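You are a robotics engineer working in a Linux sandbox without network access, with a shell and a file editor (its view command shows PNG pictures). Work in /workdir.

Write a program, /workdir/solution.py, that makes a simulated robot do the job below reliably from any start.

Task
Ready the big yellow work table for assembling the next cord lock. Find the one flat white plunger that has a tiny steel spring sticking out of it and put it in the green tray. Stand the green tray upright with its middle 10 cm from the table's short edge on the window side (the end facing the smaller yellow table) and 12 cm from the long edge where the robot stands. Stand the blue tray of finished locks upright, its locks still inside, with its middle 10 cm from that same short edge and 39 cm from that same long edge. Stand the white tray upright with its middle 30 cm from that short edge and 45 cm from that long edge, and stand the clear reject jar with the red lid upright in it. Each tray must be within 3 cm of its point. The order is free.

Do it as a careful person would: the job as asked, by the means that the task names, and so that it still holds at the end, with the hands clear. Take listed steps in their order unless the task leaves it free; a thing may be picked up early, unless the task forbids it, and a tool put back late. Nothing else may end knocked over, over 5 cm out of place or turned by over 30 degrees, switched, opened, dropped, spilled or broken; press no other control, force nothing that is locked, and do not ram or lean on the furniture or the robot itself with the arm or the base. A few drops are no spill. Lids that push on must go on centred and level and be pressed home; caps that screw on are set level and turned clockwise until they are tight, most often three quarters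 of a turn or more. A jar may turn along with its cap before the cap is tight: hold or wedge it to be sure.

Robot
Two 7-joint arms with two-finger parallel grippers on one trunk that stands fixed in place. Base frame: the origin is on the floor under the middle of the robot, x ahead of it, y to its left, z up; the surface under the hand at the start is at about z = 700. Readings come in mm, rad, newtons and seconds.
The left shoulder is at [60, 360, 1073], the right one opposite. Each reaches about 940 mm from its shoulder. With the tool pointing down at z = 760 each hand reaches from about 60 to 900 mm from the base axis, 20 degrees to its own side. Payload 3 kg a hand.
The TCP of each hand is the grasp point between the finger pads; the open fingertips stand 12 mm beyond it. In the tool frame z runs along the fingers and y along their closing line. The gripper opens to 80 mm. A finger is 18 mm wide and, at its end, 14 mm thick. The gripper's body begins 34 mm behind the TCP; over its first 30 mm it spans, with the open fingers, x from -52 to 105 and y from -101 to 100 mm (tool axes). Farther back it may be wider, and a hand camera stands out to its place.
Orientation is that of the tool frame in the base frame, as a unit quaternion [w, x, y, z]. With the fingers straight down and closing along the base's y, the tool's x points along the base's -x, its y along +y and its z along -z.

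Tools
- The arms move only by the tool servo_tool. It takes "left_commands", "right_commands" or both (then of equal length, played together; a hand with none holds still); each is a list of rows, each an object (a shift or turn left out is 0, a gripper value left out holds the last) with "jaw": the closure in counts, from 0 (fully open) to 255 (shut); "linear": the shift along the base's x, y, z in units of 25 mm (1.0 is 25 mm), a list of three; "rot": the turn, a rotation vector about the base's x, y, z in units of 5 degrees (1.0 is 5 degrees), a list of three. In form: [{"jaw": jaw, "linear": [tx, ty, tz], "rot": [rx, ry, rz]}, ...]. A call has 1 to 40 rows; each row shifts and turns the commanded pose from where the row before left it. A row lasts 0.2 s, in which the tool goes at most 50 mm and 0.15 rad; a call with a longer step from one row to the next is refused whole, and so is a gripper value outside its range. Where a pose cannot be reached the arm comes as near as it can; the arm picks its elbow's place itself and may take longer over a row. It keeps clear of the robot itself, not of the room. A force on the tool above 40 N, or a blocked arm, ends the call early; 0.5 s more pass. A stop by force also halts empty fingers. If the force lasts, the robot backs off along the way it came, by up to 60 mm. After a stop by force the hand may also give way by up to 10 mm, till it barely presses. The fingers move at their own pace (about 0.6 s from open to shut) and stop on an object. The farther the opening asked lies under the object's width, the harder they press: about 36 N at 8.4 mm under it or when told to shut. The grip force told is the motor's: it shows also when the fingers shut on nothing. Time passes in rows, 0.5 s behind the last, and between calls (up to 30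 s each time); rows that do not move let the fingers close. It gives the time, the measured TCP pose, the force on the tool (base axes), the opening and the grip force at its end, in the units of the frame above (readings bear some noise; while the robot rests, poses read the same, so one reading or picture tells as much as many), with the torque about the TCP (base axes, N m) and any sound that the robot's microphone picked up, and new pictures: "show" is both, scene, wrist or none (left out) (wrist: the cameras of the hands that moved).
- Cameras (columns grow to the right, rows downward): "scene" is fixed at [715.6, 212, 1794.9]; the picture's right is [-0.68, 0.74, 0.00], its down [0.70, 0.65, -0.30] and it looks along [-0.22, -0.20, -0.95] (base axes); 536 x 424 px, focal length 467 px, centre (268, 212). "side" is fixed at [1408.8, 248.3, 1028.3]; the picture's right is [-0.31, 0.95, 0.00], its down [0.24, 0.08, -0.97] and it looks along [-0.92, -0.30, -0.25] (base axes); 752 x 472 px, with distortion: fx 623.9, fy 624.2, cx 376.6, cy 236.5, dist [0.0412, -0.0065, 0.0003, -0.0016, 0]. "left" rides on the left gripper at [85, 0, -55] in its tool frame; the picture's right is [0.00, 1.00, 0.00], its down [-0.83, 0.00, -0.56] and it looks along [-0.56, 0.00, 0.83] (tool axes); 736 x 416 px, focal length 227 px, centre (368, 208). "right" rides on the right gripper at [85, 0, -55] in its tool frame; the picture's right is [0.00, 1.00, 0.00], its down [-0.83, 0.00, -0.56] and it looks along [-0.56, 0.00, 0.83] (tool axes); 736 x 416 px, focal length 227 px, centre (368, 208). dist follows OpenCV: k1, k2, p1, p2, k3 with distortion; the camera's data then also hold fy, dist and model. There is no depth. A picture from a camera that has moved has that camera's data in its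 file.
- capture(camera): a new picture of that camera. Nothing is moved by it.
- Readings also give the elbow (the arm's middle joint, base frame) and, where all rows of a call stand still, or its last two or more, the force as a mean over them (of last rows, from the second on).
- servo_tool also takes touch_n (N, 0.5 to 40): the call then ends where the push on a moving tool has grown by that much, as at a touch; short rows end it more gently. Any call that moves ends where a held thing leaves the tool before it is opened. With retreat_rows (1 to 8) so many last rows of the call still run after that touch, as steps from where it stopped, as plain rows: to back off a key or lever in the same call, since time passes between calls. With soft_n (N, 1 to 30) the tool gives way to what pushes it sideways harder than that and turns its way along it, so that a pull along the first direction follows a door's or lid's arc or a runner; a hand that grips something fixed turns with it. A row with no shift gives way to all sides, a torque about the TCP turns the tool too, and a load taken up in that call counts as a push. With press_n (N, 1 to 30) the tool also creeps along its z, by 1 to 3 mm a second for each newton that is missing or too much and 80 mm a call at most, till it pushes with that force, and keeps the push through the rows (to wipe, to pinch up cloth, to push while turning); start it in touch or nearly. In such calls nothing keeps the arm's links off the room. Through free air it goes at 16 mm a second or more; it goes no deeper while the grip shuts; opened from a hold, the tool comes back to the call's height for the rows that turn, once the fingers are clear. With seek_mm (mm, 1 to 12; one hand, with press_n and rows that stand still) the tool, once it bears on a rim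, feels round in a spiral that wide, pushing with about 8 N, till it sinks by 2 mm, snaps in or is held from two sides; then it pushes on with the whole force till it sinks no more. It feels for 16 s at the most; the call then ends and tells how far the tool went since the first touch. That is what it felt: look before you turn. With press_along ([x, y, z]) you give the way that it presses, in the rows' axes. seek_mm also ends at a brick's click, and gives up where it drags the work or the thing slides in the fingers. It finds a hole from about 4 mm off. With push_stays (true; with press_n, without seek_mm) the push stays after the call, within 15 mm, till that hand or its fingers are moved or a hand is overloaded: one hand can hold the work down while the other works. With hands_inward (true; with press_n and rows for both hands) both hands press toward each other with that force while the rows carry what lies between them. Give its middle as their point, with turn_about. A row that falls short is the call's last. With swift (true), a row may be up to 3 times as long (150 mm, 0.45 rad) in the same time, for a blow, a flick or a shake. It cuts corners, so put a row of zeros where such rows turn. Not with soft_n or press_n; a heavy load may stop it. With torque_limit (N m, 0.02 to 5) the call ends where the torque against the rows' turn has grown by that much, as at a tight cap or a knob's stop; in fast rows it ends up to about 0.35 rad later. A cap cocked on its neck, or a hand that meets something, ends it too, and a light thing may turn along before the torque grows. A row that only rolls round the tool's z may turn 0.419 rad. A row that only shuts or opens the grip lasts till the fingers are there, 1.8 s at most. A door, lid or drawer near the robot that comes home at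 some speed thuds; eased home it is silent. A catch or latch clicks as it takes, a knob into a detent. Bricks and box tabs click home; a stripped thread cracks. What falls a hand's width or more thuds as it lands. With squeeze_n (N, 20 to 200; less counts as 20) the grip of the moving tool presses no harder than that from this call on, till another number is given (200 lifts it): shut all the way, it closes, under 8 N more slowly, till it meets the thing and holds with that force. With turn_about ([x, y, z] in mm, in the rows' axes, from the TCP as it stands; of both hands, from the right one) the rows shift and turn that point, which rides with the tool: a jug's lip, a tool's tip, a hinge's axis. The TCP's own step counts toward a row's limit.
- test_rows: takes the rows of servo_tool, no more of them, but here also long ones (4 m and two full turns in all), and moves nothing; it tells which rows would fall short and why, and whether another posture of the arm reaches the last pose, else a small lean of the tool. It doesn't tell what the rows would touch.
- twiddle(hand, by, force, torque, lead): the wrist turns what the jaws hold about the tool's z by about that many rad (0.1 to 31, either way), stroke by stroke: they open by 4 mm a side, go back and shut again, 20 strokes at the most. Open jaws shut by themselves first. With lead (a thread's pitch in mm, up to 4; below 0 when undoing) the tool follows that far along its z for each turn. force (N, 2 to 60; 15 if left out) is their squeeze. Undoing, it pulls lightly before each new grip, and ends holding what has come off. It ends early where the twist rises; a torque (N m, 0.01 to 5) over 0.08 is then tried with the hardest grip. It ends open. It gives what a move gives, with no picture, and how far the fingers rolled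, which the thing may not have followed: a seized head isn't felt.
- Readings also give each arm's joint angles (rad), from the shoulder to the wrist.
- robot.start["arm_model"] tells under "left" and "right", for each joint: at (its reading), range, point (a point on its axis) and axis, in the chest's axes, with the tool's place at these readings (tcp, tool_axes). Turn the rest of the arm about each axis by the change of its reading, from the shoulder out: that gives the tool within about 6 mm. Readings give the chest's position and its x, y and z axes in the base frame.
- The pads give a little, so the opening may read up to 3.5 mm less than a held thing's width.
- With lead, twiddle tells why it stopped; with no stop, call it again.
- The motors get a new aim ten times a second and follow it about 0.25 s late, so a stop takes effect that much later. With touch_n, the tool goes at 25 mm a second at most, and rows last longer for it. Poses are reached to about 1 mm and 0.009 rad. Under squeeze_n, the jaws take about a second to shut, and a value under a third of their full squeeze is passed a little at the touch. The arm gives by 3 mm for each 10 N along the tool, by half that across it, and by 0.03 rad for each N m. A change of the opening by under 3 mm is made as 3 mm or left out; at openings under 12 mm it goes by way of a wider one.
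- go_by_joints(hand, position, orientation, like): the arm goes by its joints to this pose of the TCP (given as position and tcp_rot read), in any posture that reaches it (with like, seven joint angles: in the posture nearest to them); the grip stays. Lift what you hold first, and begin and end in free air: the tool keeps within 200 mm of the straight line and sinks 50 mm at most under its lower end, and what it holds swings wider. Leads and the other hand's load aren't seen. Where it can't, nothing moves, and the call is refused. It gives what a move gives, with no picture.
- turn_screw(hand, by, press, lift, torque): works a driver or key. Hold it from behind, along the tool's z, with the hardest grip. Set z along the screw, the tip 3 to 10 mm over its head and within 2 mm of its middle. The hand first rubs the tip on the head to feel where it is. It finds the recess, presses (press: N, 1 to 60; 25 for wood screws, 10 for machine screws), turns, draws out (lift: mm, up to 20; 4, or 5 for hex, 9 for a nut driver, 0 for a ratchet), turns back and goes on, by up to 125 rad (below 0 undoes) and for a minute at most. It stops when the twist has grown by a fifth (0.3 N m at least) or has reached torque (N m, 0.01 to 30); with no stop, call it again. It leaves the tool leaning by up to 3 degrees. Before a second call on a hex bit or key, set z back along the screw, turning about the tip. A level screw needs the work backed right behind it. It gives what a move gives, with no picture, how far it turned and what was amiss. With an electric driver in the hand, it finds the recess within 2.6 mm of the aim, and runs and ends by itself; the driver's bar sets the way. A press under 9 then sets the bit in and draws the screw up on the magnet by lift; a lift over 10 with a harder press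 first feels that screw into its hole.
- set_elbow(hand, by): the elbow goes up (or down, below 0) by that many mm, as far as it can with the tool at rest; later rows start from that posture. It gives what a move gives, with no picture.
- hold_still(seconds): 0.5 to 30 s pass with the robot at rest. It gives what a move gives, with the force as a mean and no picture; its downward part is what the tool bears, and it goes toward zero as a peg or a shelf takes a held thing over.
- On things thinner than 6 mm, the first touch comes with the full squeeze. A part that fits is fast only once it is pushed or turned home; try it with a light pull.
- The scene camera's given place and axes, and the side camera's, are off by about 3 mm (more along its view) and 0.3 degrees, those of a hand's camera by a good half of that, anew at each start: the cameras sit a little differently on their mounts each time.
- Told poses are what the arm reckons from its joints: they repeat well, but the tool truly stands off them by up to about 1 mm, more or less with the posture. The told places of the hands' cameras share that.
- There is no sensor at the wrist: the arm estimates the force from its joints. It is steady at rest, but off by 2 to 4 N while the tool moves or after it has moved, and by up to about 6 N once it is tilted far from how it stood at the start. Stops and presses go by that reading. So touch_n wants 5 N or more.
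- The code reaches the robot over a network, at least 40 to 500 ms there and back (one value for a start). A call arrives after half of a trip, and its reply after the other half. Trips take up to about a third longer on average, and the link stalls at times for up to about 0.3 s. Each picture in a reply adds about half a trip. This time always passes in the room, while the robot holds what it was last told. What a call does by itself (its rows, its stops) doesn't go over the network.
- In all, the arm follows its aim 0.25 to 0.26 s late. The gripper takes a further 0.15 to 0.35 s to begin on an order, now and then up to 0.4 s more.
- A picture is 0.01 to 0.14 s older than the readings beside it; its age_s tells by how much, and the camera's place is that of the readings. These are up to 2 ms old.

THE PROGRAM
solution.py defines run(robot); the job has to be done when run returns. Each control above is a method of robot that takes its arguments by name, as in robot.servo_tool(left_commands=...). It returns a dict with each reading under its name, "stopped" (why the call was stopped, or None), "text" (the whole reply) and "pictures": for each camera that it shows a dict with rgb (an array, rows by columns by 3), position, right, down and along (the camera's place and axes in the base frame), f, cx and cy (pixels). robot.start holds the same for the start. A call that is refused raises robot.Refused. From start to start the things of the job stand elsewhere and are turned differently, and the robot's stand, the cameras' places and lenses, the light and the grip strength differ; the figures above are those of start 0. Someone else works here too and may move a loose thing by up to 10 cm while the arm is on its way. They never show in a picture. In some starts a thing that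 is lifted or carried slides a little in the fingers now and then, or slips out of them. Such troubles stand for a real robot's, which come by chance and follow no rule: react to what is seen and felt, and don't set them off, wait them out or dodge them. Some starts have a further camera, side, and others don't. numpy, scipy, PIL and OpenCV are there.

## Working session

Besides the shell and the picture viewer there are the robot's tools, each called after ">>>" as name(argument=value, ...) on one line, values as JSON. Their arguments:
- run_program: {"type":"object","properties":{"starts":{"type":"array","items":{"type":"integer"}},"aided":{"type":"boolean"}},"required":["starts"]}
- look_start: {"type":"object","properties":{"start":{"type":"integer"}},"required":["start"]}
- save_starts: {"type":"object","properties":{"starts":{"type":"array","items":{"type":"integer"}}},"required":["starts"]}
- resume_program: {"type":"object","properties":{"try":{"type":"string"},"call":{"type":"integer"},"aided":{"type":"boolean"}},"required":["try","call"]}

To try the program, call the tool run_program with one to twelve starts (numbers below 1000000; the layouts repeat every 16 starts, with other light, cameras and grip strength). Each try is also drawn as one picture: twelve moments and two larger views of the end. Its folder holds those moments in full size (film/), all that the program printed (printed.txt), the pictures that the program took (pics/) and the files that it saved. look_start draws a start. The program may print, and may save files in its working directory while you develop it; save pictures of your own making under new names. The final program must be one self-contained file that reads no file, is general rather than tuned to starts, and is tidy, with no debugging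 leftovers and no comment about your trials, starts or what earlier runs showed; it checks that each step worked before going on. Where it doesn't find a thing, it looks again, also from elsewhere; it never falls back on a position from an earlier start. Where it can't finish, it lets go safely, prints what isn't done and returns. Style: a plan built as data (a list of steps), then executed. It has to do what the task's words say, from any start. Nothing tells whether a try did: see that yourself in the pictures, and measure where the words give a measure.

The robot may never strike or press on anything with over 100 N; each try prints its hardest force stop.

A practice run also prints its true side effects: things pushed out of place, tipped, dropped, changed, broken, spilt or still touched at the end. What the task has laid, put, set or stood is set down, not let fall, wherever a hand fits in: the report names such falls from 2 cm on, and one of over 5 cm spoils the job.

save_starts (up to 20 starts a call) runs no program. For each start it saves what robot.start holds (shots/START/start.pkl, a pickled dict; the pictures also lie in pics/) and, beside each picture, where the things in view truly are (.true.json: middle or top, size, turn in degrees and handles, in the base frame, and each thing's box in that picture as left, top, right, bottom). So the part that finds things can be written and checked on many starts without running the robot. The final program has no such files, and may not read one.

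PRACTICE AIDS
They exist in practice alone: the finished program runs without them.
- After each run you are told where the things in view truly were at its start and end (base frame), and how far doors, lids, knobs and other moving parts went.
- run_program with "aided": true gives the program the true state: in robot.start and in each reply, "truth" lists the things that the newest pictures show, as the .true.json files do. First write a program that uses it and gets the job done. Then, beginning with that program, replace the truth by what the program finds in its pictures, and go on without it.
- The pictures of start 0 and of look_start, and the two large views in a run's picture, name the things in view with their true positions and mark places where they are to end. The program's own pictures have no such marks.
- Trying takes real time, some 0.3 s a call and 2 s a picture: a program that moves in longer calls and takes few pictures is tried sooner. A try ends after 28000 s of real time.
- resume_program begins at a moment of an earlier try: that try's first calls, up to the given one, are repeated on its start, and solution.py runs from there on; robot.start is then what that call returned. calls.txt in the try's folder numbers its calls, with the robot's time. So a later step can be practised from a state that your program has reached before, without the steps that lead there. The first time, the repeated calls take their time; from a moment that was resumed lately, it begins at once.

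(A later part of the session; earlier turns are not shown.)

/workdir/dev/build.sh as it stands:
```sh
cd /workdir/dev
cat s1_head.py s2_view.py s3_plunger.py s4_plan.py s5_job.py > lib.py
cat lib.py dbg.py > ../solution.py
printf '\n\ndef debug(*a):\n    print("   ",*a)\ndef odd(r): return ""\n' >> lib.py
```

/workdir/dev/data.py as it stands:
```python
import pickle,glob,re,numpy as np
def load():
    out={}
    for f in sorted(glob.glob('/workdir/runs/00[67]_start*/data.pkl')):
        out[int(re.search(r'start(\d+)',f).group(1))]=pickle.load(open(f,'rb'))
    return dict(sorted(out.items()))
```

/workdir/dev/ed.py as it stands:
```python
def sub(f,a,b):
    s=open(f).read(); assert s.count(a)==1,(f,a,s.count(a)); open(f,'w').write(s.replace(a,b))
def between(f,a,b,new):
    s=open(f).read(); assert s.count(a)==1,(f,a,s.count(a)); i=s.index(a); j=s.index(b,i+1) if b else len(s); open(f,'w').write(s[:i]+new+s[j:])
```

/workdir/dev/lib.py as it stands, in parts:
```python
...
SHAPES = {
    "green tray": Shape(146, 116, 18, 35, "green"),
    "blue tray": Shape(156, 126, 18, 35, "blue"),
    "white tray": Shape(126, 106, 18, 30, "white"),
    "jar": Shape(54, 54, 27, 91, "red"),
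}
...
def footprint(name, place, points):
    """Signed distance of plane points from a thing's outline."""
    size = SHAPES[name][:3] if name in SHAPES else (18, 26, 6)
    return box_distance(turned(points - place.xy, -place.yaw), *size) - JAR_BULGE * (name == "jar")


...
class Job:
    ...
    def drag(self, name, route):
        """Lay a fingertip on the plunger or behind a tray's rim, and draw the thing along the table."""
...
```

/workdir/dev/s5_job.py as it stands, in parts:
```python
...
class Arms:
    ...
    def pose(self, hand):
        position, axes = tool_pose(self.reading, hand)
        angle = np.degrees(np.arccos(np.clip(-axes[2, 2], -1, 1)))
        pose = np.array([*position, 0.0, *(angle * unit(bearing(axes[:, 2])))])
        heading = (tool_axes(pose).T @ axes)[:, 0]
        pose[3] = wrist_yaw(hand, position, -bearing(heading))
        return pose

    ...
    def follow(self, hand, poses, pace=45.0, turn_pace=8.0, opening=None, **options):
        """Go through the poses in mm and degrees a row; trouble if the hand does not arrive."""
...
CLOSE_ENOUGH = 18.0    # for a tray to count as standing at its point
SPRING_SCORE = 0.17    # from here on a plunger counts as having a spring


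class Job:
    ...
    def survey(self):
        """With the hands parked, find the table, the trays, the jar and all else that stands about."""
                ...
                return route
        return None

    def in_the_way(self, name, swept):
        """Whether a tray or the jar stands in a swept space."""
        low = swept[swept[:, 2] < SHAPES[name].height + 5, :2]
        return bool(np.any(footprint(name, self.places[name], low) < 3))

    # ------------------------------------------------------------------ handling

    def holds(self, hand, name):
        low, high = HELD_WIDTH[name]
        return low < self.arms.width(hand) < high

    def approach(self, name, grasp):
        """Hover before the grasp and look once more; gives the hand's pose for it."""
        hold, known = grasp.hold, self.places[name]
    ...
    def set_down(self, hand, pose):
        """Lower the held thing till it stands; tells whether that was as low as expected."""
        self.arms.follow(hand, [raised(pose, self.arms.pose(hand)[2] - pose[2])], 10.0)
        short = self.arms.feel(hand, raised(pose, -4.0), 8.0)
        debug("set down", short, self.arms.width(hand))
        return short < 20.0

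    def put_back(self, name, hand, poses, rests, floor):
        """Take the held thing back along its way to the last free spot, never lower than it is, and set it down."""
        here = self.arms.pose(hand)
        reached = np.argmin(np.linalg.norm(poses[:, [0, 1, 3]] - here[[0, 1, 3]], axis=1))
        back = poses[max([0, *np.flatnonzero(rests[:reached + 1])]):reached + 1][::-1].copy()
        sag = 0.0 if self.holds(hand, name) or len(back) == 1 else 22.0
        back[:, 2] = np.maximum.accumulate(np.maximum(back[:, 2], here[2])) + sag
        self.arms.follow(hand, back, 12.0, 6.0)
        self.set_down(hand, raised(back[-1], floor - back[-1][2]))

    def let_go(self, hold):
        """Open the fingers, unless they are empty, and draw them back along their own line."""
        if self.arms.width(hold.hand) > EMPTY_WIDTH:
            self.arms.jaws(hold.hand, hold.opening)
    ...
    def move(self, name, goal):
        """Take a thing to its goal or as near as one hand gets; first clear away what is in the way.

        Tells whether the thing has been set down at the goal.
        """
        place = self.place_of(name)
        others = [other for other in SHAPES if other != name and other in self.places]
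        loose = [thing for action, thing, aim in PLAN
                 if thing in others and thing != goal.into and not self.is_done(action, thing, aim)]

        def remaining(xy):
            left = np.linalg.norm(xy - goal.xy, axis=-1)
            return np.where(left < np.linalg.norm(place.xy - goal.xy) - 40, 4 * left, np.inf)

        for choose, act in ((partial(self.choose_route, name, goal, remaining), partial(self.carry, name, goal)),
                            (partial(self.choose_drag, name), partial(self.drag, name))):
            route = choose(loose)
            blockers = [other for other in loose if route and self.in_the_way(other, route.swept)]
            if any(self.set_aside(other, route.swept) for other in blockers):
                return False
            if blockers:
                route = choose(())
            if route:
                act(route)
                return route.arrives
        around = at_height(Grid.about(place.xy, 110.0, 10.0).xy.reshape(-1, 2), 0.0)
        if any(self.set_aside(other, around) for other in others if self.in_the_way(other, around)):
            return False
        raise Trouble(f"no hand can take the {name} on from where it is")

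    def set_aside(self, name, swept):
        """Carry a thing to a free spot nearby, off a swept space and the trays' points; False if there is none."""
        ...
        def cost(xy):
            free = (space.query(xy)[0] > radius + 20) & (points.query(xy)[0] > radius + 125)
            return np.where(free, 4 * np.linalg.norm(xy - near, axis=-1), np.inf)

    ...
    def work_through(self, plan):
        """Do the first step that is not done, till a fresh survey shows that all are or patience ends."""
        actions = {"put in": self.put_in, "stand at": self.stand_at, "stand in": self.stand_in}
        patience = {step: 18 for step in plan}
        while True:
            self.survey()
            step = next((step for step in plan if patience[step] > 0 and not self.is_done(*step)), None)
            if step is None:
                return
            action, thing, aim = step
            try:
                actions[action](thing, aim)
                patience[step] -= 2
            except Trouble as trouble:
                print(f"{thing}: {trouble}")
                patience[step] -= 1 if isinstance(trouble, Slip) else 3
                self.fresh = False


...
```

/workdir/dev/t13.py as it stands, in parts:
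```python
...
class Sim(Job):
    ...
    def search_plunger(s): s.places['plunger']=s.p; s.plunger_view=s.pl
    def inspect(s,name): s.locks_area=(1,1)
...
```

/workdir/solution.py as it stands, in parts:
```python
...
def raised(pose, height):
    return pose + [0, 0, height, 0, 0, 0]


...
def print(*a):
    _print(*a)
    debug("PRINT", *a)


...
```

```bash
cd /workdir; grep -H "slipped\|slid\|has been moved\|not where" runs/*/printed.txt | sed 's/runs\///; s/\/printed.txt//' | cut -c1-150; sed -n 170,200p runs/022_start2008/log.txt | cut -c1-220
```

```text
003_start6:[{'name': 'cord lock plunger with a spring on it', 'centre': [366.0, 145.0, 702.0], 'size': [18.0, 14.0, 4.0], 'yaw': -13.0, 'tilt': 0, 'fo
009_start1:green tray: the green tray is not where it was seen
009_start1:blue tray: the blue tray is not where it was seen
009_start2:green tray: the green tray is not where it was seen
009_start2:blue tray: the blue tray is not where it was seen
010_start5:plunger: the green tray is not where it was seen
010_start5:plunger: the green tray has been moved
010_start5:plunger: the green tray has been moved
010_start5:blue tray: the blue tray is not where it was seen
010_start5:jar: the white tray is not where it was seen
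010_start5:jar: the white tray is not where it was seen
010_start5:jar: the white tray is not where it was seen
010_start5:jar: the white tray is not where it was seen
010_start5:jar: the white tray is not where it was seen
010_start6:plunger: the green tray is not where it was seen
010_start6:plunger: the green tray is not where it was seen
010_start6:plunger: the green tray is not where it was seen
010_start6:plunger: the green tray is not where it was seen
010_start7:plunger: the green tray is not where it was seen
010_start7:plunger: the green tray is not where it was seen
010_start7:plunger: the green tray is not where it was seen
012_start5:plunger: it slipped out of the fingers
012_start5:jar: it slid in the fingers
012_start6:plunger: it slipped out of the fingers
012_start6:white tray: it slid in the fingers
013_start11:white tray: the white tray has been moved
013_start14:white tray: the white tray has been moved
013_start15:plunger: it slipped out of the fingers
013_start15:plunger: it slipped out of the fingers
016_start11:plunger: it slipped out of the fingers
020_start2000:plunger: it slipped out of the fingers
020_start2004:plunger: it slipped out of the fingers
020_start2008:plunger: it slipped out of the fingers
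022_start2008:jar: it slid in the fingers
survey {'green tray': ([860.0, -431.0], 90), 'blue tray': ([586.0, -430.0], 0), 'white tray': ([527.0, -230.0], 0), 'jar': ([504.0, 173.0], 0)}
route jar Hold(hand='left', offset=(0, 0), z=np.float64(761.0), lean=(0, 0), opening=80.0) -30 cost 2280 lift 47 to [ 527. -230.  808.  -30.    0.    0.] True
test every row is in reach
  joints left [504.0, 173.0, 890.0, -30.0, 0.0, 0.0] q [0.4, 0.1, 0.0, 2.5, -0.0, 0.6, -0.1] 1377 271.2 None 
  send left 2 {} -> [503.1, 173.4, 845.5, -29.9, 0.1, -0.5] 79.9 [1.6, 0.0, 1.6] q [0.4, 0.2, -0.0, 2.5, 0.0, 0.4, -0.2] 1362 None 
refind jar [501.9 174.9] 0.0 1.0
  send left 1 {} -> [502.8, 175.0, 846.5, -30.4, -0.1, 0.3] 79.9 [1.3, 0.1, 0.8] q [0.4, 0.2, -0.0, 2.5, 0.0, 0.5, -0.1] 1363 None 
  send left 3 {} -> [501.9, 174.9, 810.7, -29.9, -0.1, 0.1] 79.9 [1.5, 0.3, 1.6] q [0.4, 0.3, -0.0, 2.5, 0.0, 0.4, -0.1] 1347 None 
  send left 21 {'touch_n': 6.0} -> [501.9, 175.2, 760.9, -29.9, -0.1, 0.1] 79.9 [1.8, 0.3, 0.5] q [0.4, 0.5, -0.0, 2.4, 0.0, 0.3, -0.1] 1319 None 
  send left 1 {} -> [502.0, 175.2, 761.0, -29.9, -0.1, 0.1] 61.2 [1.9, 0.4, 0.5] q [0.4, 0.5, -0.0, 2.4, 0.0, 0.3, -0.1] 1319 None 
shut 61.2
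  send left 2 {} -> [501.2, 174.1, 772.5, -29.9, 0.1, -0.3] 61.2 [1.5, -1.0, -0.8] q [0.4, 0.4, -0.0, 2.4, 0.0, 0.3, -0.2] 1326 None 
  send left 23 {} -> [527.1, -123.9, 808.2, -30.0, 0.2, -0.1] 54.0 [1.2, -0.3, -0.5] q [0.8, 0.7, 0.0, 1.7, -0.0, 0.7, 0.3] 1254 None 
  send left 1 {} -> [527.6, -124.4, 808.4, -30.1, -0.2, 0.3] 54.0 [1.1, 1.0, 0.1] q [0.8, 0.7, 0.0, 1.7, -0.0, 0.7, 0.3] 1252 None 
  send left 1 {} -> [527.9, -124.2, 808.5, -30.1, -0.0, -0.5] 54.0 [1.8, -0.2, -0.1] q [0.8, 0.7, 0.0, 1.7, -0.0, 0.7, 0.3] 1254 None 
  send left 22 {'touch_n': 6.0} -> [527.5, -125.4, 777.2, -30.1, 0.2, -0.1] 54.0 [2.2, -0.5, 0.4] q [0.8, 0.8, 0.0, 1.7, -0.0, 0.7, 0.3] 1235 stopped in row 14 (left hand): the force on the tool changed by as much as was
  send left 15 {'touch_n': 7.0} -> [527.0, -125.3, 777.3, -29.5, -0.1, 0.1] 54.0 [0.7, 0.4, 0.7] q [0.8, 0.8, 0.0, 1.7, -0.0, 0.7, 0.3] 1235 stopped in row 4 (left hand): the force on the tool changed by as much as was a
set down 20.31875922626408 54.0
  send left 1 {} -> [527.0, -125.3, 777.3, -29.5, -0.1, 0.1] 79.9 [1.0, 0.3, 0.2] q [0.8, 0.8, 0.0, 1.7, -0.0, 0.7, 0.3] 1235 None 
  send left 4 {} -> [526.9, -124.6, 821.7, -29.5, -0.1, 0.1] 79.9 [2.0, 0.0, -1.5] q [0.8, 0.7, 0.0, 1.7, -0.0, 0.7, 0.3] 1260 None 
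PRINT jar: it slid in the fingers
  send left 2 {} -> [527.2, -124.9, 890.1, -29.5, -0.1, 0.1] 79.9 [1.7, 0.6, -0.7] q [0.8, 0.6, 0.0, 1.7, -0.0, 0.8, 0.3] 1290 None 
  joints left [330.0, 380.0, 1100.0, -15.0, 0.0, 0.0] q [-0.1, -1.0, -0.0, 2.8, -0.0, 1.3, -0.3] 1323 300.0 None 
  send left 2 {} -> [330.1, 380.1, 1100.2, -15.1, 0.0, 0.1] 79.9 [2.7, -2.3, -1.2] q [-0.1, -1.0, -0.0, 2.8, -0.0, 1.3, -0.3] 1323 None 
survey {'green tray': ([860.0, -431.0], 89), 'blue tray': ([586.0, -430.0], 0), 'white tray': ([527.0, -230.0], 0), 'jar': ([527.0, -125.0], 0)}
route jar Hold(hand='left', offset=(0, 0), z=np.float64(761.0), lean=(0, 0), opening=80.0) -45 cost 1784 lift 47 to [ 527. -230.  808.  -60.    0.    0.] True
test every row is in reach
  joints left [527.0, -125.0, 890.0, -45.0, 0.0, 0.0] q [0.8, 0.6, -0.0, 1.7, 0.0, 0.8, 0.0] 1290 309.9 None 
  send left 2 {} -> [526.5, -125.0, 846.0, -45.3, -0.0, -0.1] 79.9 [2.3, 0.5, 0.8] q [0.8, 0.7, 0.0, 1.7, 0.0, 0.8, 0.0] 1272 None 
refind jar [ 525.7 -123.4] 0.0 1.0
  send left 1 {} -> [526.0, -122.7, 845.5, -44.9, 0.1, 0.2] 79.9 [1.7, -0.5, -0.3] q [0.8, 0.7, -0.0, 1.7, -0.0, 0.8, 0.0] 1273 None 
```

```bash
cd /workdir; python3 dev/sumup.py 020; ls runs/022_start2006 runs/022_start2006/film; grep -n "^route\|^survey" runs/022_start2006/log.txt | sed 's/np.float64//g' | cut -c1-260
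```

```text
== 020_start2000
   p:l p-20 L43, [plunger: it slipped out of the fingers], p:l L43, g:l, b:l, w:r L62, j:r L47, [The table is ready.]
== 020_start2001
   p:l L43, g:r, X, b:l, w:r, j:r L47, [The table is ready.]
== 020_start2002
   p:l L43, g:r, X, b:l, w:l, j:r L47, [The table is ready.]
== 020_start2003
   p:l L43, g:l, b:l L101, j:r L47 ASIDE, b:l, w:r, j:r p10 L47, [The table is ready.]
== 020_start2004
   X, X, X, p:r L43, [plunger: it slipped out of the fingers], p:l L43, g:r, X, b:r L35, w:r, j:r L47, [The table is ready.]
== 020_start2005
   p:l L43, g:r, X, b:r L101, w:r ASIDE, b:r L89, j:r p10 ASIDE, b:l, w:r, j:r p10 L47, [The table is ready.]
== 020_start2006
   p:r L52, j:r ASIDE, p:r L43, g:r, X, b:r L101, w:r ASIDE, b:r L33, w:r, X, j:r L47, [jar: the right hand fell short of its aim], j:l L47, [The table is ready.]
== 020_start2007
   p:l L43, g:l, b:r L101, w:r p-22 ASIDE, b:r L57, j:r ASIDE, b:r L35, w:r p15 L67, j:r ASIDE, w:r p15, j:r L47, [The table is ready.]
== 020_start2008
   p:r p10 L43, [plunger: it slipped out of the fingers], g:r, b:r, w:r, [white tray: a finger came down on the white tray or on something], w:r, j:l L47, [The robot stands at the table's back; the trays' points are meas], [The table is ready.]
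== 020_start2009
   p:l L43, g:l, b:r L101, w:r ASIDE, b:r L33, j:r ASIDE, b:r L33, j:r ASIDE, b:r, w:r, j:l L47, [The table is ready.]
== 020_start2010
   p:l L43, g:r, X, b:r L57, j:r ASIDE, b:r L35, w:r, j:r L47, [The table is ready.]
== 020_start2011
   p:l L43, g:l, b:l, w:r, j:r p10 L47, [The table is ready.]
runs/022_start2006:
calls.txt
film
film.png
log.txt
pics
printed.txt
solution.py

runs/022_start2006/film:
00_0s.png
01_27s.png
02_55s.png
03_86s.png
04_118s.png
05_143s.png
06_182s.png
07_232s.png
08_279s.png
09_353s.png
10_436s.png
11_496s.png
5:survey {'green tray': ([730.0, -26.0], 90), 'blue tray': ([574.0, -315.0], 118), 'white tray': ([895.0, -311.0], 126), 'jar': ([632.0, -143.0], 0)}
10:route plunger Hold(hand='right', offset=((1.0), 0), z=(713.0), lean=(0, 0), opening=30) 77 cost 1984 lift 52 to [731. -26. 756.   0.   0.   0.] True
15:route jar Hold(hand='right', offset=(0, 0), z=(761.0), lean=(0, 0), opening=80.0) 15 cost 2891 lift 12 to [ 662. -203.  773.    0.    0.    0.] False
35:survey {'plunger': ([365.0, 147.0], 347), 'green tray': ([730.0, -26.0], 90), 'blue tray': ([574.0, -315.0], 118), 'white tray': ([895.0, -311.0], 126), 'jar': ([663.0, -203.0], 0)}
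40:route plunger Hold(hand='right', offset=((1.0), 0), z=(713.0), lean=(0, 0), opening=30) 77 cost 1985 lift 43 to [731. -26. 756.  15.   0.   0.] True
73:survey {'green tray': ([731.0, -25.0], 91), 'blue tray': ([574.0, -315.0], 118), 'white tray': ([895.0, -311.0], 126), 'jar': ([663.0, -203.0], 0)}
74:route green tray Hold(hand='right', offset=(0, (52.44203811574921)), z=729.0, lean=(0, -10.0), opening=28.0) 91 cost 614 lift 12 to [288. 230. 741.  90.  10.   0.] True
103:survey {'green tray': ([339.0, 232.0], 90), 'blue tray': ([574.0, -315.0], 117), 'white tray': ([895.0, -311.0], 126), 'jar': ([663.0, -203.0], 0)}
109:route blue tray Hold(hand='right', offset=(0, (-72.44203811574921)), z=729.0, lean=(0, 10.0), opening=28.0) 28 cost 1440 lift 57 to [611. 157. 741.   0.  -0.  10.] True
111:route jar Hold(hand='right', offset=(0, 0), z=(761.0), lean=(0, 0), opening=80.0) 15 cost 2683 lift 12 to [ 678. -233.  773.    0.    0.    0.] False
131:survey {'green tray': ([339.0, 232.0], 90), 'blue tray': ([573.0, -315.0], 118), 'white tray': ([895.0, -311.0], 126), 'jar': ([678.0, -233.0], 0)}
132:route blue tray Hold(hand='right', offset=(0, (-72.44203811574921)), z=729.0, lean=(0, 10.0), opening=28.0) 28 cost 1052 lift 57 to [611. 157. 741.   0.  -0.  10.] True
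134:route jar Hold(hand='right', offset=(0, 0), z=(761.0), lean=(0, 0), opening=80.0) 15 cost 2686 lift 12 to [ 694. -263.  773.    0.    0.    0.] False
154:survey {'green tray': ([339.0, 232.0], 90), 'blue tray': ([573.0, -315.0], 118), 'white tray': ([895.0, -311.0], 126), 'jar': ([694.0, -263.0], 0)}
155:route blue tray Hold(hand='right', offset=(0, (-72.44203811574921)), z=729.0, lean=(0, 10.0), opening=28.0) 28 cost 864 lift 57 to [611. 157. 741.   0.  -0.  10.] True
183:survey {'green tray': ([339.0, 232.0], 91), 'blue tray': ([609.0, 232.0], 91), 'white tray': ([895.0, -311.0], 126), 'jar': ([694.0, -263.0], 0)}
184:route white tray Hold(hand='right', offset=(0, (-47.44203811574921)), z=724.0, lean=(0, 10.0), opening=28.0) -54 cost 592 lift 62 to [671. -18. 736.   0.  -0.  10.] True
186:route jar Hold(hand='right', offset=(0, 0), z=(761.0), lean=(0, 0), opening=80.0) 15 cost 2674 lift 12 to [ 664. -278.  773.    0.    0.    0.] False
206:survey {'green tray': ([339.0, 232.0], 90), 'blue tray': ([609.0, 232.0], 90), 'white tray': ([895.0, -311.0], 127), 'jar': ([664.0, -278.0], 0)}
207:route white tray Hold(hand='right', offset=(0, (-47.44203811574921)), z=724.0, lean=(0, 10.0), opening=28.0) -53 cost 592 lift 12 to [671. -18. 736.   0.  -0.  10.] True
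232:survey {'green tray': ([339.0, 232.0], 90), 'blue tray': ([609.0, 232.0], 92), 'white tray': ([671.0, 28.0], 1), 'jar': ([664.0, -278.0], 0)}
233:route jar Hold(hand='right', offset=(0, 0), z=(761.0), lean=(0, 0), opening=80.0) 15 cost 2181 lift 47 to [671.  28. 808.  30.   0.   0.] True
261:survey {'green tray': ([339.0, 232.0], 90), 'blue tray': ([609.0, 232.0], 90), 'white tray': ([672.0, 29.0], 1), 'jar': ([673.0, 27.0], 0)}
```

```bash
cd /workdir; cat dev/t13.py; cat dev/ed.py; nproc; free -g
```

```text
# offline run of the whole step logic: python3 t13.py [seed=N] [starts]
from t1 import *
import lib,sys
from multiprocessing import Pool
exec(open('t6.py').read().split("PL=")[0].split("import lib,sys")[1])
lib.debug=lambda *a: None
seed=int(next((a[5:] for a in sys.argv if a.startswith('seed=')),0))
COL={'plunger':(255,0,255),'green tray':(0,255,0),'blue tray':(255,128,0),'white tray':(255,255,255),'jar':(0,255,255)}
class Sim(Job):
    def survey(s):
        if s.clutter is None:
            Job.survey(s); s.out=[]; s.pl=V([d for d in s.arms.a['D'] if d['tag']=='p200'][0]); s.p=s.spring_plunger_in(s.pl)
            if seed:
                rng=np.random.default_rng(seed*1000+s.n); name=list(SHAPES)[rng.integers(4)]
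                for _ in range(99):
                    q=s.places[name]._replace(xy=s.places[name].xy+rng.uniform(60,100)*unit(rng.uniform(0,360)))
                    H=np.maximum(s.clutter,s.heights(set(SHAPES)-{name}))
                    if not H[footprint(name,q,MAP.xy)<5].any() and s.table.inset(q.xy)>80: s.places[name]=q; s.out.append(f'({name[0]}>{q.xy.round()})'); break
            H=np.maximum(s.clutter,s.heights(SHAPES)); im=cv2.applyColorMap(np.clip(H*2.4,0,255).astype(np.uint8),cv2.COLORMAP_HOT); im[s.table.inset(MAP.xy)<0]=(60,40,40)
            s.im=cv2.resize(im,None,fx=2,fy=2,interpolation=cv2.INTER_NEAREST)
    def search_plunger(s): s.places['plunger']=s.p; s.plunger_view=s.pl
    def inspect(s,name): s.locks_area=(1,1)
    def carry(s,name,goal,r):
        h=r.grasp.hold; P=np.array([p[:2]-turned(h.offset,p[3]) for p in r.poses]); old=s.places[name]
        cv2.polylines(s.im,[np.rint((P-MAP.low)/2.5)[:,::-1].astype(np.int32)],False,COL[name],1)
        s.places[name]=Place(P[-1],old.yaw+r.poses[-1][3]-r.grasp.yaw,0); L=r.poses[:,2].max()-h.z
        if name in SHAPES: cv2.polylines(s.im,[np.rint((P[-1]+turned(outline(SHAPES[name])[0],s.places[name].yaw)-MAP.low)/2.5)[:,::-1].astype(np.int32)],True,COL[name],1)
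        s.out.append(f'{name[0]}:{h.hand[0]}'+(f' p{h.lean[0]}' if h.lean[0] else '')+(' TILT' if abs(h.lean[1])>11 else '')+(f' L{L:.0f}' if L>12.5 and not(goal.into and r.arrives and L<48) else '')+('' if r.arrives else '*'))
        if name=='plunger':
            s.clutter[np.linalg.norm(MAP.xy-old.xy,axis=-1)<18]=0; s.p=s.places.pop(name); s.plunger_in_tray=r.arrives
def one(n):
    class R: start={}
    j=Sim(R); j.n=n; j.arms=FakeArms(A[n]); t0=time.time()
    lib.print=lambda m: j.out.append('['+m[:24]+']')
    j.work_through(PLAN)
    print(n%16,', '.join(j.out),'' if all(j.is_done(*s) for s in PLAN) else 'UNDONE',f'{time.time()-t0:.0f}s',flush=True)
    return j.im[150:530,200:660]
if __name__=='__main__':
    cv2.setNumThreads(1)
    ns=[96+int(a) for a in sys.argv[1:] if a.isdigit()] or [n for n in A if n!=104]
    ims=Pool(2).map(one,ns,1); c=4 if len(ims)>6 else min(3,len(ims))
    while len(ims)%c: ims.append(ims[0]*0)
    im=np.vstack([np.hstack(ims[i:i+c]) for i in range(0,len(ims),c)]); f=min(1,1400/im.shape[1])
    cv2.imwrite('v.png',cv2.resize(im,None,fx=f,fy=f,interpolation=cv2.INTER_AREA))
def sub(f,a,b):
    s=open(f).read(); assert s.count(a)==1,(f,a,s.count(a)); open(f,'w').write(s.replace(a,b))
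def between(f,a,b,new):
    s=open(f).read(); assert s.count(a)==1,(f,a,s.count(a)); i=s.index(a); j=s.index(b,i+1) if b else len(s); open(f,'w').write(s[:i]+new+s[j:])
2
               total        used        free      shared  buff/cache   available
Mem:               3           0           3           0           0           3
Swap:              0           0           0
```

```bash
cd /workdir; cat dev/t6.py | head -40; cat dev/t1.py | head -30
```

```text
# offline planning test with a fake robot
from t1 import *
import lib,sys
class FakeArms(Arms):
    def __init__(s,a): s.a=a; s.reading=dict([d for d in a['D'] if d['tag']=='park'][0]['read'])
    def park(s,h): pass
    def picture(s,c): return V([d for d in s.a['D'] if d['tag']=='park' and d['cam']==c][0])
    def can_follow(s,h,p): return True
PL='cord lock plunger with a spring on it'
ims=[]
lib.debug=lambda *a: None
for n,a in A.items():
    if len(sys.argv)>1 and str(n) not in sys.argv[1:]: continue
    class R: start={}
    j=Job(R); j.arms=FakeArms(a); j.survey(); t0=time.time()
    v=V([d for d in a['D'] if d['tag']=='p200'][0]); j.places['plunger']=j.spring_plunger_in(v); j.plunger_view=v
    H=j.heights(); im=cv2.applyColorMap(np.clip(H*2.4,0,255).astype(np.uint8),cv2.COLORMAP_HOT); im[j.table.inset(MAP.xy)<0]=(60,40,40)
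    im=cv2.resize(im,None,fx=2,fy=2,interpolation=cv2.INTER_NEAREST); out=f'{n}'
    for (action,thing,aim),col in zip(PLAN,[(255,0,255),(0,255,0),(255,128,0),(255,255,255),(0,255,255)]):
        for rep in range(3):
            if action=='stand at': goal=Goal(j.table.point(*aim),0.1,j.table.yaw,90.,None)
            elif action=='put in': goal=Goal(j.places[aim].xy,22.,0,1.,aim)
            else: goal=Goal(j.places[aim].xy,.1,j.places[aim].yaw,180.,aim)
            try: r=j.choose_route(thing,goal,lambda xy:4*np.linalg.norm(xy-goal.xy,axis=-1))
            except Trouble as e: out+=f' | {thing[0]} NONE'; break
            h=r.grasp.hold; P=np.array([p[:2]-turned(h.offset,p[3]) for p in r.poses])
            cv2.polylines(im,[np.rint((P-MAP.low)/2.5)[:,::-1].astype(np.int32)],False,col,1)
            out+=f' | {thing[0]} {h.hand[0]} p{h.lean[0]} c{r.cost:.0f} L{r.poses[:,2].max()-h.z:.0f}'+('' if r.arrives else ' RELAY')
            j.places[thing]=Place(P[-1],j.places[thing].yaw+r.poses[-1][3]-r.grasp.yaw,0)
            if r.arrives: break
        if thing=='plunger':
            j.clutter=j.heights(*j.places) ; j.clutter[np.linalg.norm(MAP.xy-a['truth'][PL]['centre'][:2],axis=-1)<20]=0; j.places.pop('plunger')
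    print(out,f'{time.time()-t0:.0f}s',flush=True); ims.append(im[150:530,200:660] if n!=104 else im[150:530,200:660])
while len(ims)%4: ims.append(ims[0]*0)
cv2.imwrite('v.png',cv2.resize(np.vstack([np.hstack(ims[i:i+4]) for i in range(0,len(ims),4)]),None,fx=.85,fy=.85,interpolation=cv2.INTER_AREA))
from data import *; from lib import *; from mont import mont
import time
A=load()
TN={'green tray':'green parts tray','blue tray':'blue parts tray','white tray':'white parts tray','jar':'reject jar'}
def V(d): return View(d['cam'],d['pic'],d['read'])
def corner(a):
    t=a['truth']['yellow work table']; s=1 if t['yaw']<0 else -1
    return np.array(t['top'][:2])+s*np.array([-430,400]),s
if __name__=='__main__':
  for n,a in A.items():
    t0=time.time()
    vs=[V(d) for d in a['D'] if d['tag']=='park']
    T=Table(vs); c,s=corner(a)
    err=[np.round(T.point(*p)-(c+s*np.array([p[1],-p[0]])),1).tolist() for p in((100,120),(300,450))]
    out=f'{n} {err} yaw {T.yaw:.1f} sup {T.end[2]:.0f} {T.front[2]:.0f} L {T.sides[1][1]+T.sides[3][1]:.0f} W {T.sides[0][1]+T.sides[2][1]:.0f}|'
    g=Grid((150,-800),(1150,800),3.0); al=T.inset(g.xy)>0
    for k,sh in SHAPES.items():
        tr=a['truth'][TN[k]]; z=700+sh.height
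        m=match_top(sh,vs,g,al,z); m2=match_top(sh,vs,g,al&(np.linalg.norm(g.xy-tr['centre'][:2],axis=-1)>50),z)
        f=fit_top(sh,vs,m,z)
        out+=f' {k[0]} {m.score:.2f}/{m2.score:.2f} {f.score:.2f} e{np.linalg.norm(f.xy-tr["centre"][:2]):.1f}'
    print(out,f'{time.time()-t0:.1f}s')
```

```bash
cd /workdir/dev; cat > /tmp/e1.py <<'EOF'
from ed import *
f='t13.py'
sub(f,"def search_plunger(s): s.places['plunger']=s.p; s.plunger_view=s.pl","def search_plunger(s): s.places['plunger']=s.p; s.plunger_view=s.pl; return True\n    def drag(s,name,r):\n        s.out.append(name[0]+':DRAG'); s.places[name]=s.places[name]._replace(xy=s.places[name].xy+(r.poses[1]-r.poses[0])[:2])")
sub(f,"    def inspect(s,name): s.locks_area=(1,1)","    def inspect(s,name): s.locks_area=(1,1)")
EOF
PYTHONPATH=. python3 /tmp/e1.py; sh build.sh; time python3 t13.py 2>&1 | sort -n
```

```text
0 p:l p-20, g:l, b:l, w:r p15, j:r  21s
1 p:l, g:r, b:l, w:r, j:r  21s
2 p:l, g:r, b:l, w:l, j:r  18s
3 p:l, g:l, j:r L47*, b:l, w:DRAG, w:r p-22, j:r p10  25s
4 p:r, g:r, b:r L35, w:r, j:r  19s
5 p:l, g:r, w:r*, j:r p10*, b:l, w:r, j:r p10  42s
6 j:r*, p:r, g:r, j:r*, b:r L35, j:r*, w:r, j:r  39s
7 p:l, g:l, w:r p-22*, j:r*, b:r L35, j:r*, j:r*, w:r, j:r  42s
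9 p:l, g:l, j:r*, b:r, w:r, j:r  32s
10 p:l, g:r, b:r L35, w:r, j:r  20s
11 p:l, g:l, b:l, w:r, j:r p10  19s
12 j:r*, p:r, g:l L35, j:r*, b:r, w:l, j:r  61s
13 p:l, g:l, w:r*, b:r, w:r, j:r  38s
14 p:l, g:l, w:r*, b:l, w:r, j:r  35s
15 p:l p-10, g:l, j:r*, b:r, j:r*, w:r p15, j:r  34s
real	4m4.834s
user	7m41.665s
sys	0m2.048s
```

```bash
cd /workdir/dev; cat > /tmp/e2.py <<'EOF'
from ed import *
f='s5_job.py'
sub(f,"""            if any(self.set_aside(other, route.swept) for other in blockers):
                return False
            if blockers:
                route = choose(())
""","""            if blockers:
                direct, route = route, choose(())
                dear = route is None or route.cost > direct.cost + WORTH_A_DETOUR
                if dear and any(self.set_aside(other, direct.swept) for other in blockers):
                    return False
""")
sub(f,"""        return bool(np.any(footprint(name, self.places[name], low) < 3))""","""        return bool(np.any(footprint(name, self.places[name], low) < 18))""")
sub(f,"""SPRING_SCORE = 0.17    # from here on a plunger counts as having a spring
""","""SPRING_SCORE = 0.17    # from here on a plunger counts as having a spring
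WORTH_A_DETOUR = 400   # a way round is taken if it costs no more than this, in mm of free way
""")
sub(f,"free = (space.query(xy)[0] > radius + 20)","free = (space.query(xy)[0] > radius + 30)")
EOF
PYTHONPATH=. python3 /tmp/e2.py; sh build.sh; time python3 t13.py 2>&1 | sort -n
```

```text
0 p:l p-20, g:l, b:l, w:r p15, j:r  21s
1 p:l, g:r, b:l, w:r, j:r  21s
2 p:l, g:r, b:l, w:l, j:r  18s
3 p:l, g:l, j:r L47*, b:l, w:DRAG, w:r p-22, j:r p10  33s
4 p:r, g:r, b:r L35, w:r, j:r  19s
5 p:l, g:r, w:r*, b:r, w:r, j:l  52s
6 p:l, g:l, j:r*, b:r L35, w:r, j:r  46s
7 p:l, g:l, w:r p-22*, b:r L35, j:r*, w:r, j:r  49s
9 p:l, g:l, w:r*, w:r*, b:r, w:r, j:l  73s
10 p:l, g:r, b:r L35, w:r, j:r  19s
11 p:l, g:l, b:l, w:r, j:r p10  18s
12 p:l, g:l L35, w:r*, b:r, w:r, j:r  74s
13 p:l, g:l, w:r*, b:r, w:r, j:r  47s
14 p:l, g:l, w:r*, b:l, w:r, j:r  47s
15 p:l p-10, g:l, j:r*, b:r, w:r p15, j:l  46s
real	4m59.132s
user	9m38.524s
sys	0m2.114s
```

```bash
cd /workdir/dev; sed 's/^lib.debug=lambda \*a: None/lib.debug=lambda *a: print(*a) if a[0] in("route","survey") else None/' t13.py > t13v.py; python3 t13v.py 9 3 2>&1 | sed 's/np.float64//g' | cut -c1-230
```

```text
survey {'green tray': ([721.0, 258.0], 89), 'blue tray': ([695.0, -205.0], 8), 'white tray': ([912.0, -213.0], 82), 'jar': ([777.0, -83.0], 0)}
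route plunger Hold(hand='left', offset=((-1.0), 0), z=(713.0), lean=(0, 0), opening=30) -63 cost 1762 lift 43 to [720. 258. 756. -15.   0.   0.] True
route green tray Hold(hand='left', offset=(0, (-52.44203811574921)), z=729.0, lean=(0, 10.0), opening=28.0) -91 cost 346 lift 12 to [388. 231. 741. -90.  10.   0.] True
route blue tray Hold(hand='left', offset=(0, (57.44203811574921)), z=729.0, lean=(0, -10.0), opening=28.0) 8 cost 2084 lift 101 to [710. 289. 741.   0.   0. -10.] True
route blue tray Hold(hand='right', offset=(0, (-57.44203811574921)), z=729.0, lean=(0, 10.0), opening=28.0) 8 cost 4446 lift 12 to [ 652. -209.  741.  -30.    5.    9.] False
route jar Hold(hand='right', offset=(0, 0), z=(761.0), lean=(0, 0), opening=80.0) 30 cost 6612 lift 47 to [ 822. -308.  773.    0.    0.    0.] False
route blue tray Hold(hand='left', offset=(0, (57.44203811574921)), z=729.0, lean=(0, -10.0), opening=28.0) 8 cost 821 lift 12 to [710. 289. 741.   0.   0. -10.] True
route white tray Hold(hand='right', offset=(20, (-57.44203811574921)), z=724.0, lean=(-22, 10.0), opening=28.0) 172 cost 1451 lift 12 to [724.  71. 736. 210.  24.   2.] True
route jar Hold(hand='right', offset=(0, 0), z=(765.2980301225562), lean=(10, 0), opening=80.0) 15 cost 2639 lift 47 to [770.  31. 812.  30.   9.   5.] True
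3 p:l, g:l, j:r L47*, b:l, w:DRAG, w:r p-22, j:r p10  34s
survey {'green tray': ([616.0, 260.0], 90), 'blue tray': ([562.0, -303.0], 175), 'white tray': ([813.0, -137.0], 116), 'jar': ([618.0, -156.0], 0)}
route plunger Hold(hand='left', offset=((-1.0), 0), z=(713.0), lean=(0, 0), opening=30) -101 cost 1961 lift 43 to [615. 260. 756. -15.   0.   0.] True
route green tray Hold(hand='left', offset=(0, (52.44203811574921)), z=729.0, lean=(0, -10.0), opening=28.0) -90 cost 343 lift 12 to [390. 233. 741. -90. -10.  -0.] True
route blue tray Hold(hand='right', offset=(0, (-57.44203811574921)), z=729.0, lean=(0, 10.0), opening=28.0) -5 cost 1795 lift 101 to [608. 175. 741.   0.  -0.  10.] True
route blue tray Hold(hand='right', offset=(0, (-57.44203811574921)), z=729.0, lean=(0, 10.0), opening=28.0) -5 cost 4785 lift 12 to [ 534. -312.  741.  -30.    5.    9.] False
route white tray Hold(hand='right', offset=(0, (47.44203811574921)), z=724.0, lean=(0, -10.0), opening=28.0) 116 cost 2811 lift 12 to [ 811. -137.  736.   90.   10.    0.] False
route blue tray Hold(hand='right', offset=(0, (-72.44203811574921)), z=729.0, lean=(0, 10.0), opening=28.0) 85 cost 1462 lift 33 to [608. 160. 741.   0.  -0.  10.] True
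route blue tray Hold(hand='right', offset=(0, (72.44203811574921)), z=729.0, lean=(0, -10.0), opening=28.0) 85 cost 2949 lift 12 to [608. 160. 741. 180.  -0.  10.] True
route white tray Hold(hand='right', offset=(0, (47.44203811574921)), z=724.0, lean=(0, -10.0), opening=28.0) 90 cost 3131 lift 12 to [ 856. -182.  736.   90.   10.    0.] False
route blue tray Hold(hand='right', offset=(0, (72.44203811574921)), z=729.0, lean=(0, -10.0), opening=28.0) 85 cost 1071 lift 12 to [608. 160. 741. 180.  -0.  10.] True
route white tray Hold(hand='right', offset=(0, (47.44203811574921)), z=724.0, lean=(0, -10.0), opening=28.0) 90 cost 596 lift 62 to [620.  33. 738.  90.  10.   0.] True
route white tray Hold(hand='right', offset=(0, (47.44203811574921)), z=724.0, lean=(0, -10.0), opening=28.0) 90 cost 675 lift 12 to [620.  33. 736.  90.  10.   0.] True
route jar Hold(hand='left', offset=(0, 0), z=(761.0), lean=(0, 0), opening=80.0) -45 cost 2370 lift 47 to [668.  33. 808. -60.   0.   0.] True
9 p:l, g:l, w:r*, w:r*, b:r, w:r, j:l  75s
```

View /workdir/dev/v.png

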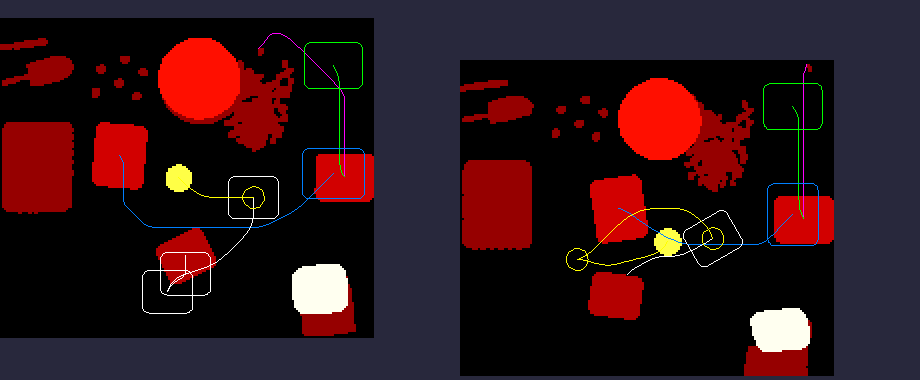

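```bash
cd /workdir/dev; cat > /tmp/e3.py <<'EOF'
from ed import *
f='s5_job.py'
between(f,"    def in_the_way(self, name, swept):","    # ------------------------------------------------------------------ handling",'''    def in_the_way(self, names, swept):
        """Those of the named trays or jar that stand in or close by a swept space, the deepest in it first."""
        gaps = {name: footprint(name, self.places[name], swept[swept[:, 2] < SHAPES[name].height + 5, :2]).min()
                for name in names}
        return sorted((name for name in names if gaps[name] < 18), key=gaps.get)

''')
sub(f,"blockers = [other for other in loose if route and self.in_the_way(other, route.swept)]","blockers = route and self.in_the_way(loose, route.swept)")
sub(f,"for other in others if self.in_the_way(other, around)):","for other in self.in_the_way(others, around)):")
EOF
PYTHONPATH=. python3 /tmp/e3.py; sh build.sh; time python3 t13.py 2>&1 | sort -n
```

```text
0 p:l p-20, g:l, b:l, w:r p15, j:r  23s
1 p:l, g:r, b:l, w:r, j:r  23s
2 p:l, g:r, b:l, w:l, j:r  19s
3 p:l, g:l, j:r L47*, b:l, w:DRAG, w:r p-22, j:r p10  36s
4 p:r, g:r, b:r L35, w:r, j:r  21s
5 p:l, g:r, j:r p10*, b:r, w:r, j:r p10  49s
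6 p:l, g:l, j:r*, b:r L35, w:r, j:r  52s
7 p:l, g:l, w:r p-22*, b:r L35, j:r*, w:r, j:r  53s
9 p:l, g:l, j:r*, b:r, w:r, j:r  46s
10 p:l, g:r, b:r L35, w:r, j:r  21s
11 p:l, g:l, b:l, w:r, j:r p10  20s
12 p:l, g:l L35, w:r*, b:r, w:r, j:r  81s
13 p:l, g:l, w:r*, b:r, w:r, j:r  52s
14 p:l, g:l, w:r*, b:l, w:r, j:r  51s
15 p:l p-10, g:l, j:r*, b:r, w:r p15, j:l  50s
real	5m13.478s
user	9m52.151s
sys	0m2.037s
```

```bash
cd /workdir/dev; cat > /tmp/e4.py <<'EOF'
from ed import *
f='s5_job.py'
sub(f,"""        self.arms.follow(hand, back, 12.0, 6.0)
        self.set_down(hand, raised(back[-1], floor - back[-1][2]))
""","""        try:
            self.arms.follow(hand, back, 12.0, 6.0)
        finally:
            here = self.arms.pose(hand)
            self.set_down(hand, raised(here, floor - here[2]))
""")
sub(f,"""        while True:
            self.survey()
            step =""","""        while True:
            try:
                self.survey()
            except Trouble as trouble:
                print(f"Looking again: {trouble}")
                self.survey()
            step =""")
EOF
PYTHONPATH=. python3 /tmp/e4.py; sh build.sh; python3 -c "import ast;ast.parse(open('/workdir/solution.py').read())"
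```

```text
(no output)
```

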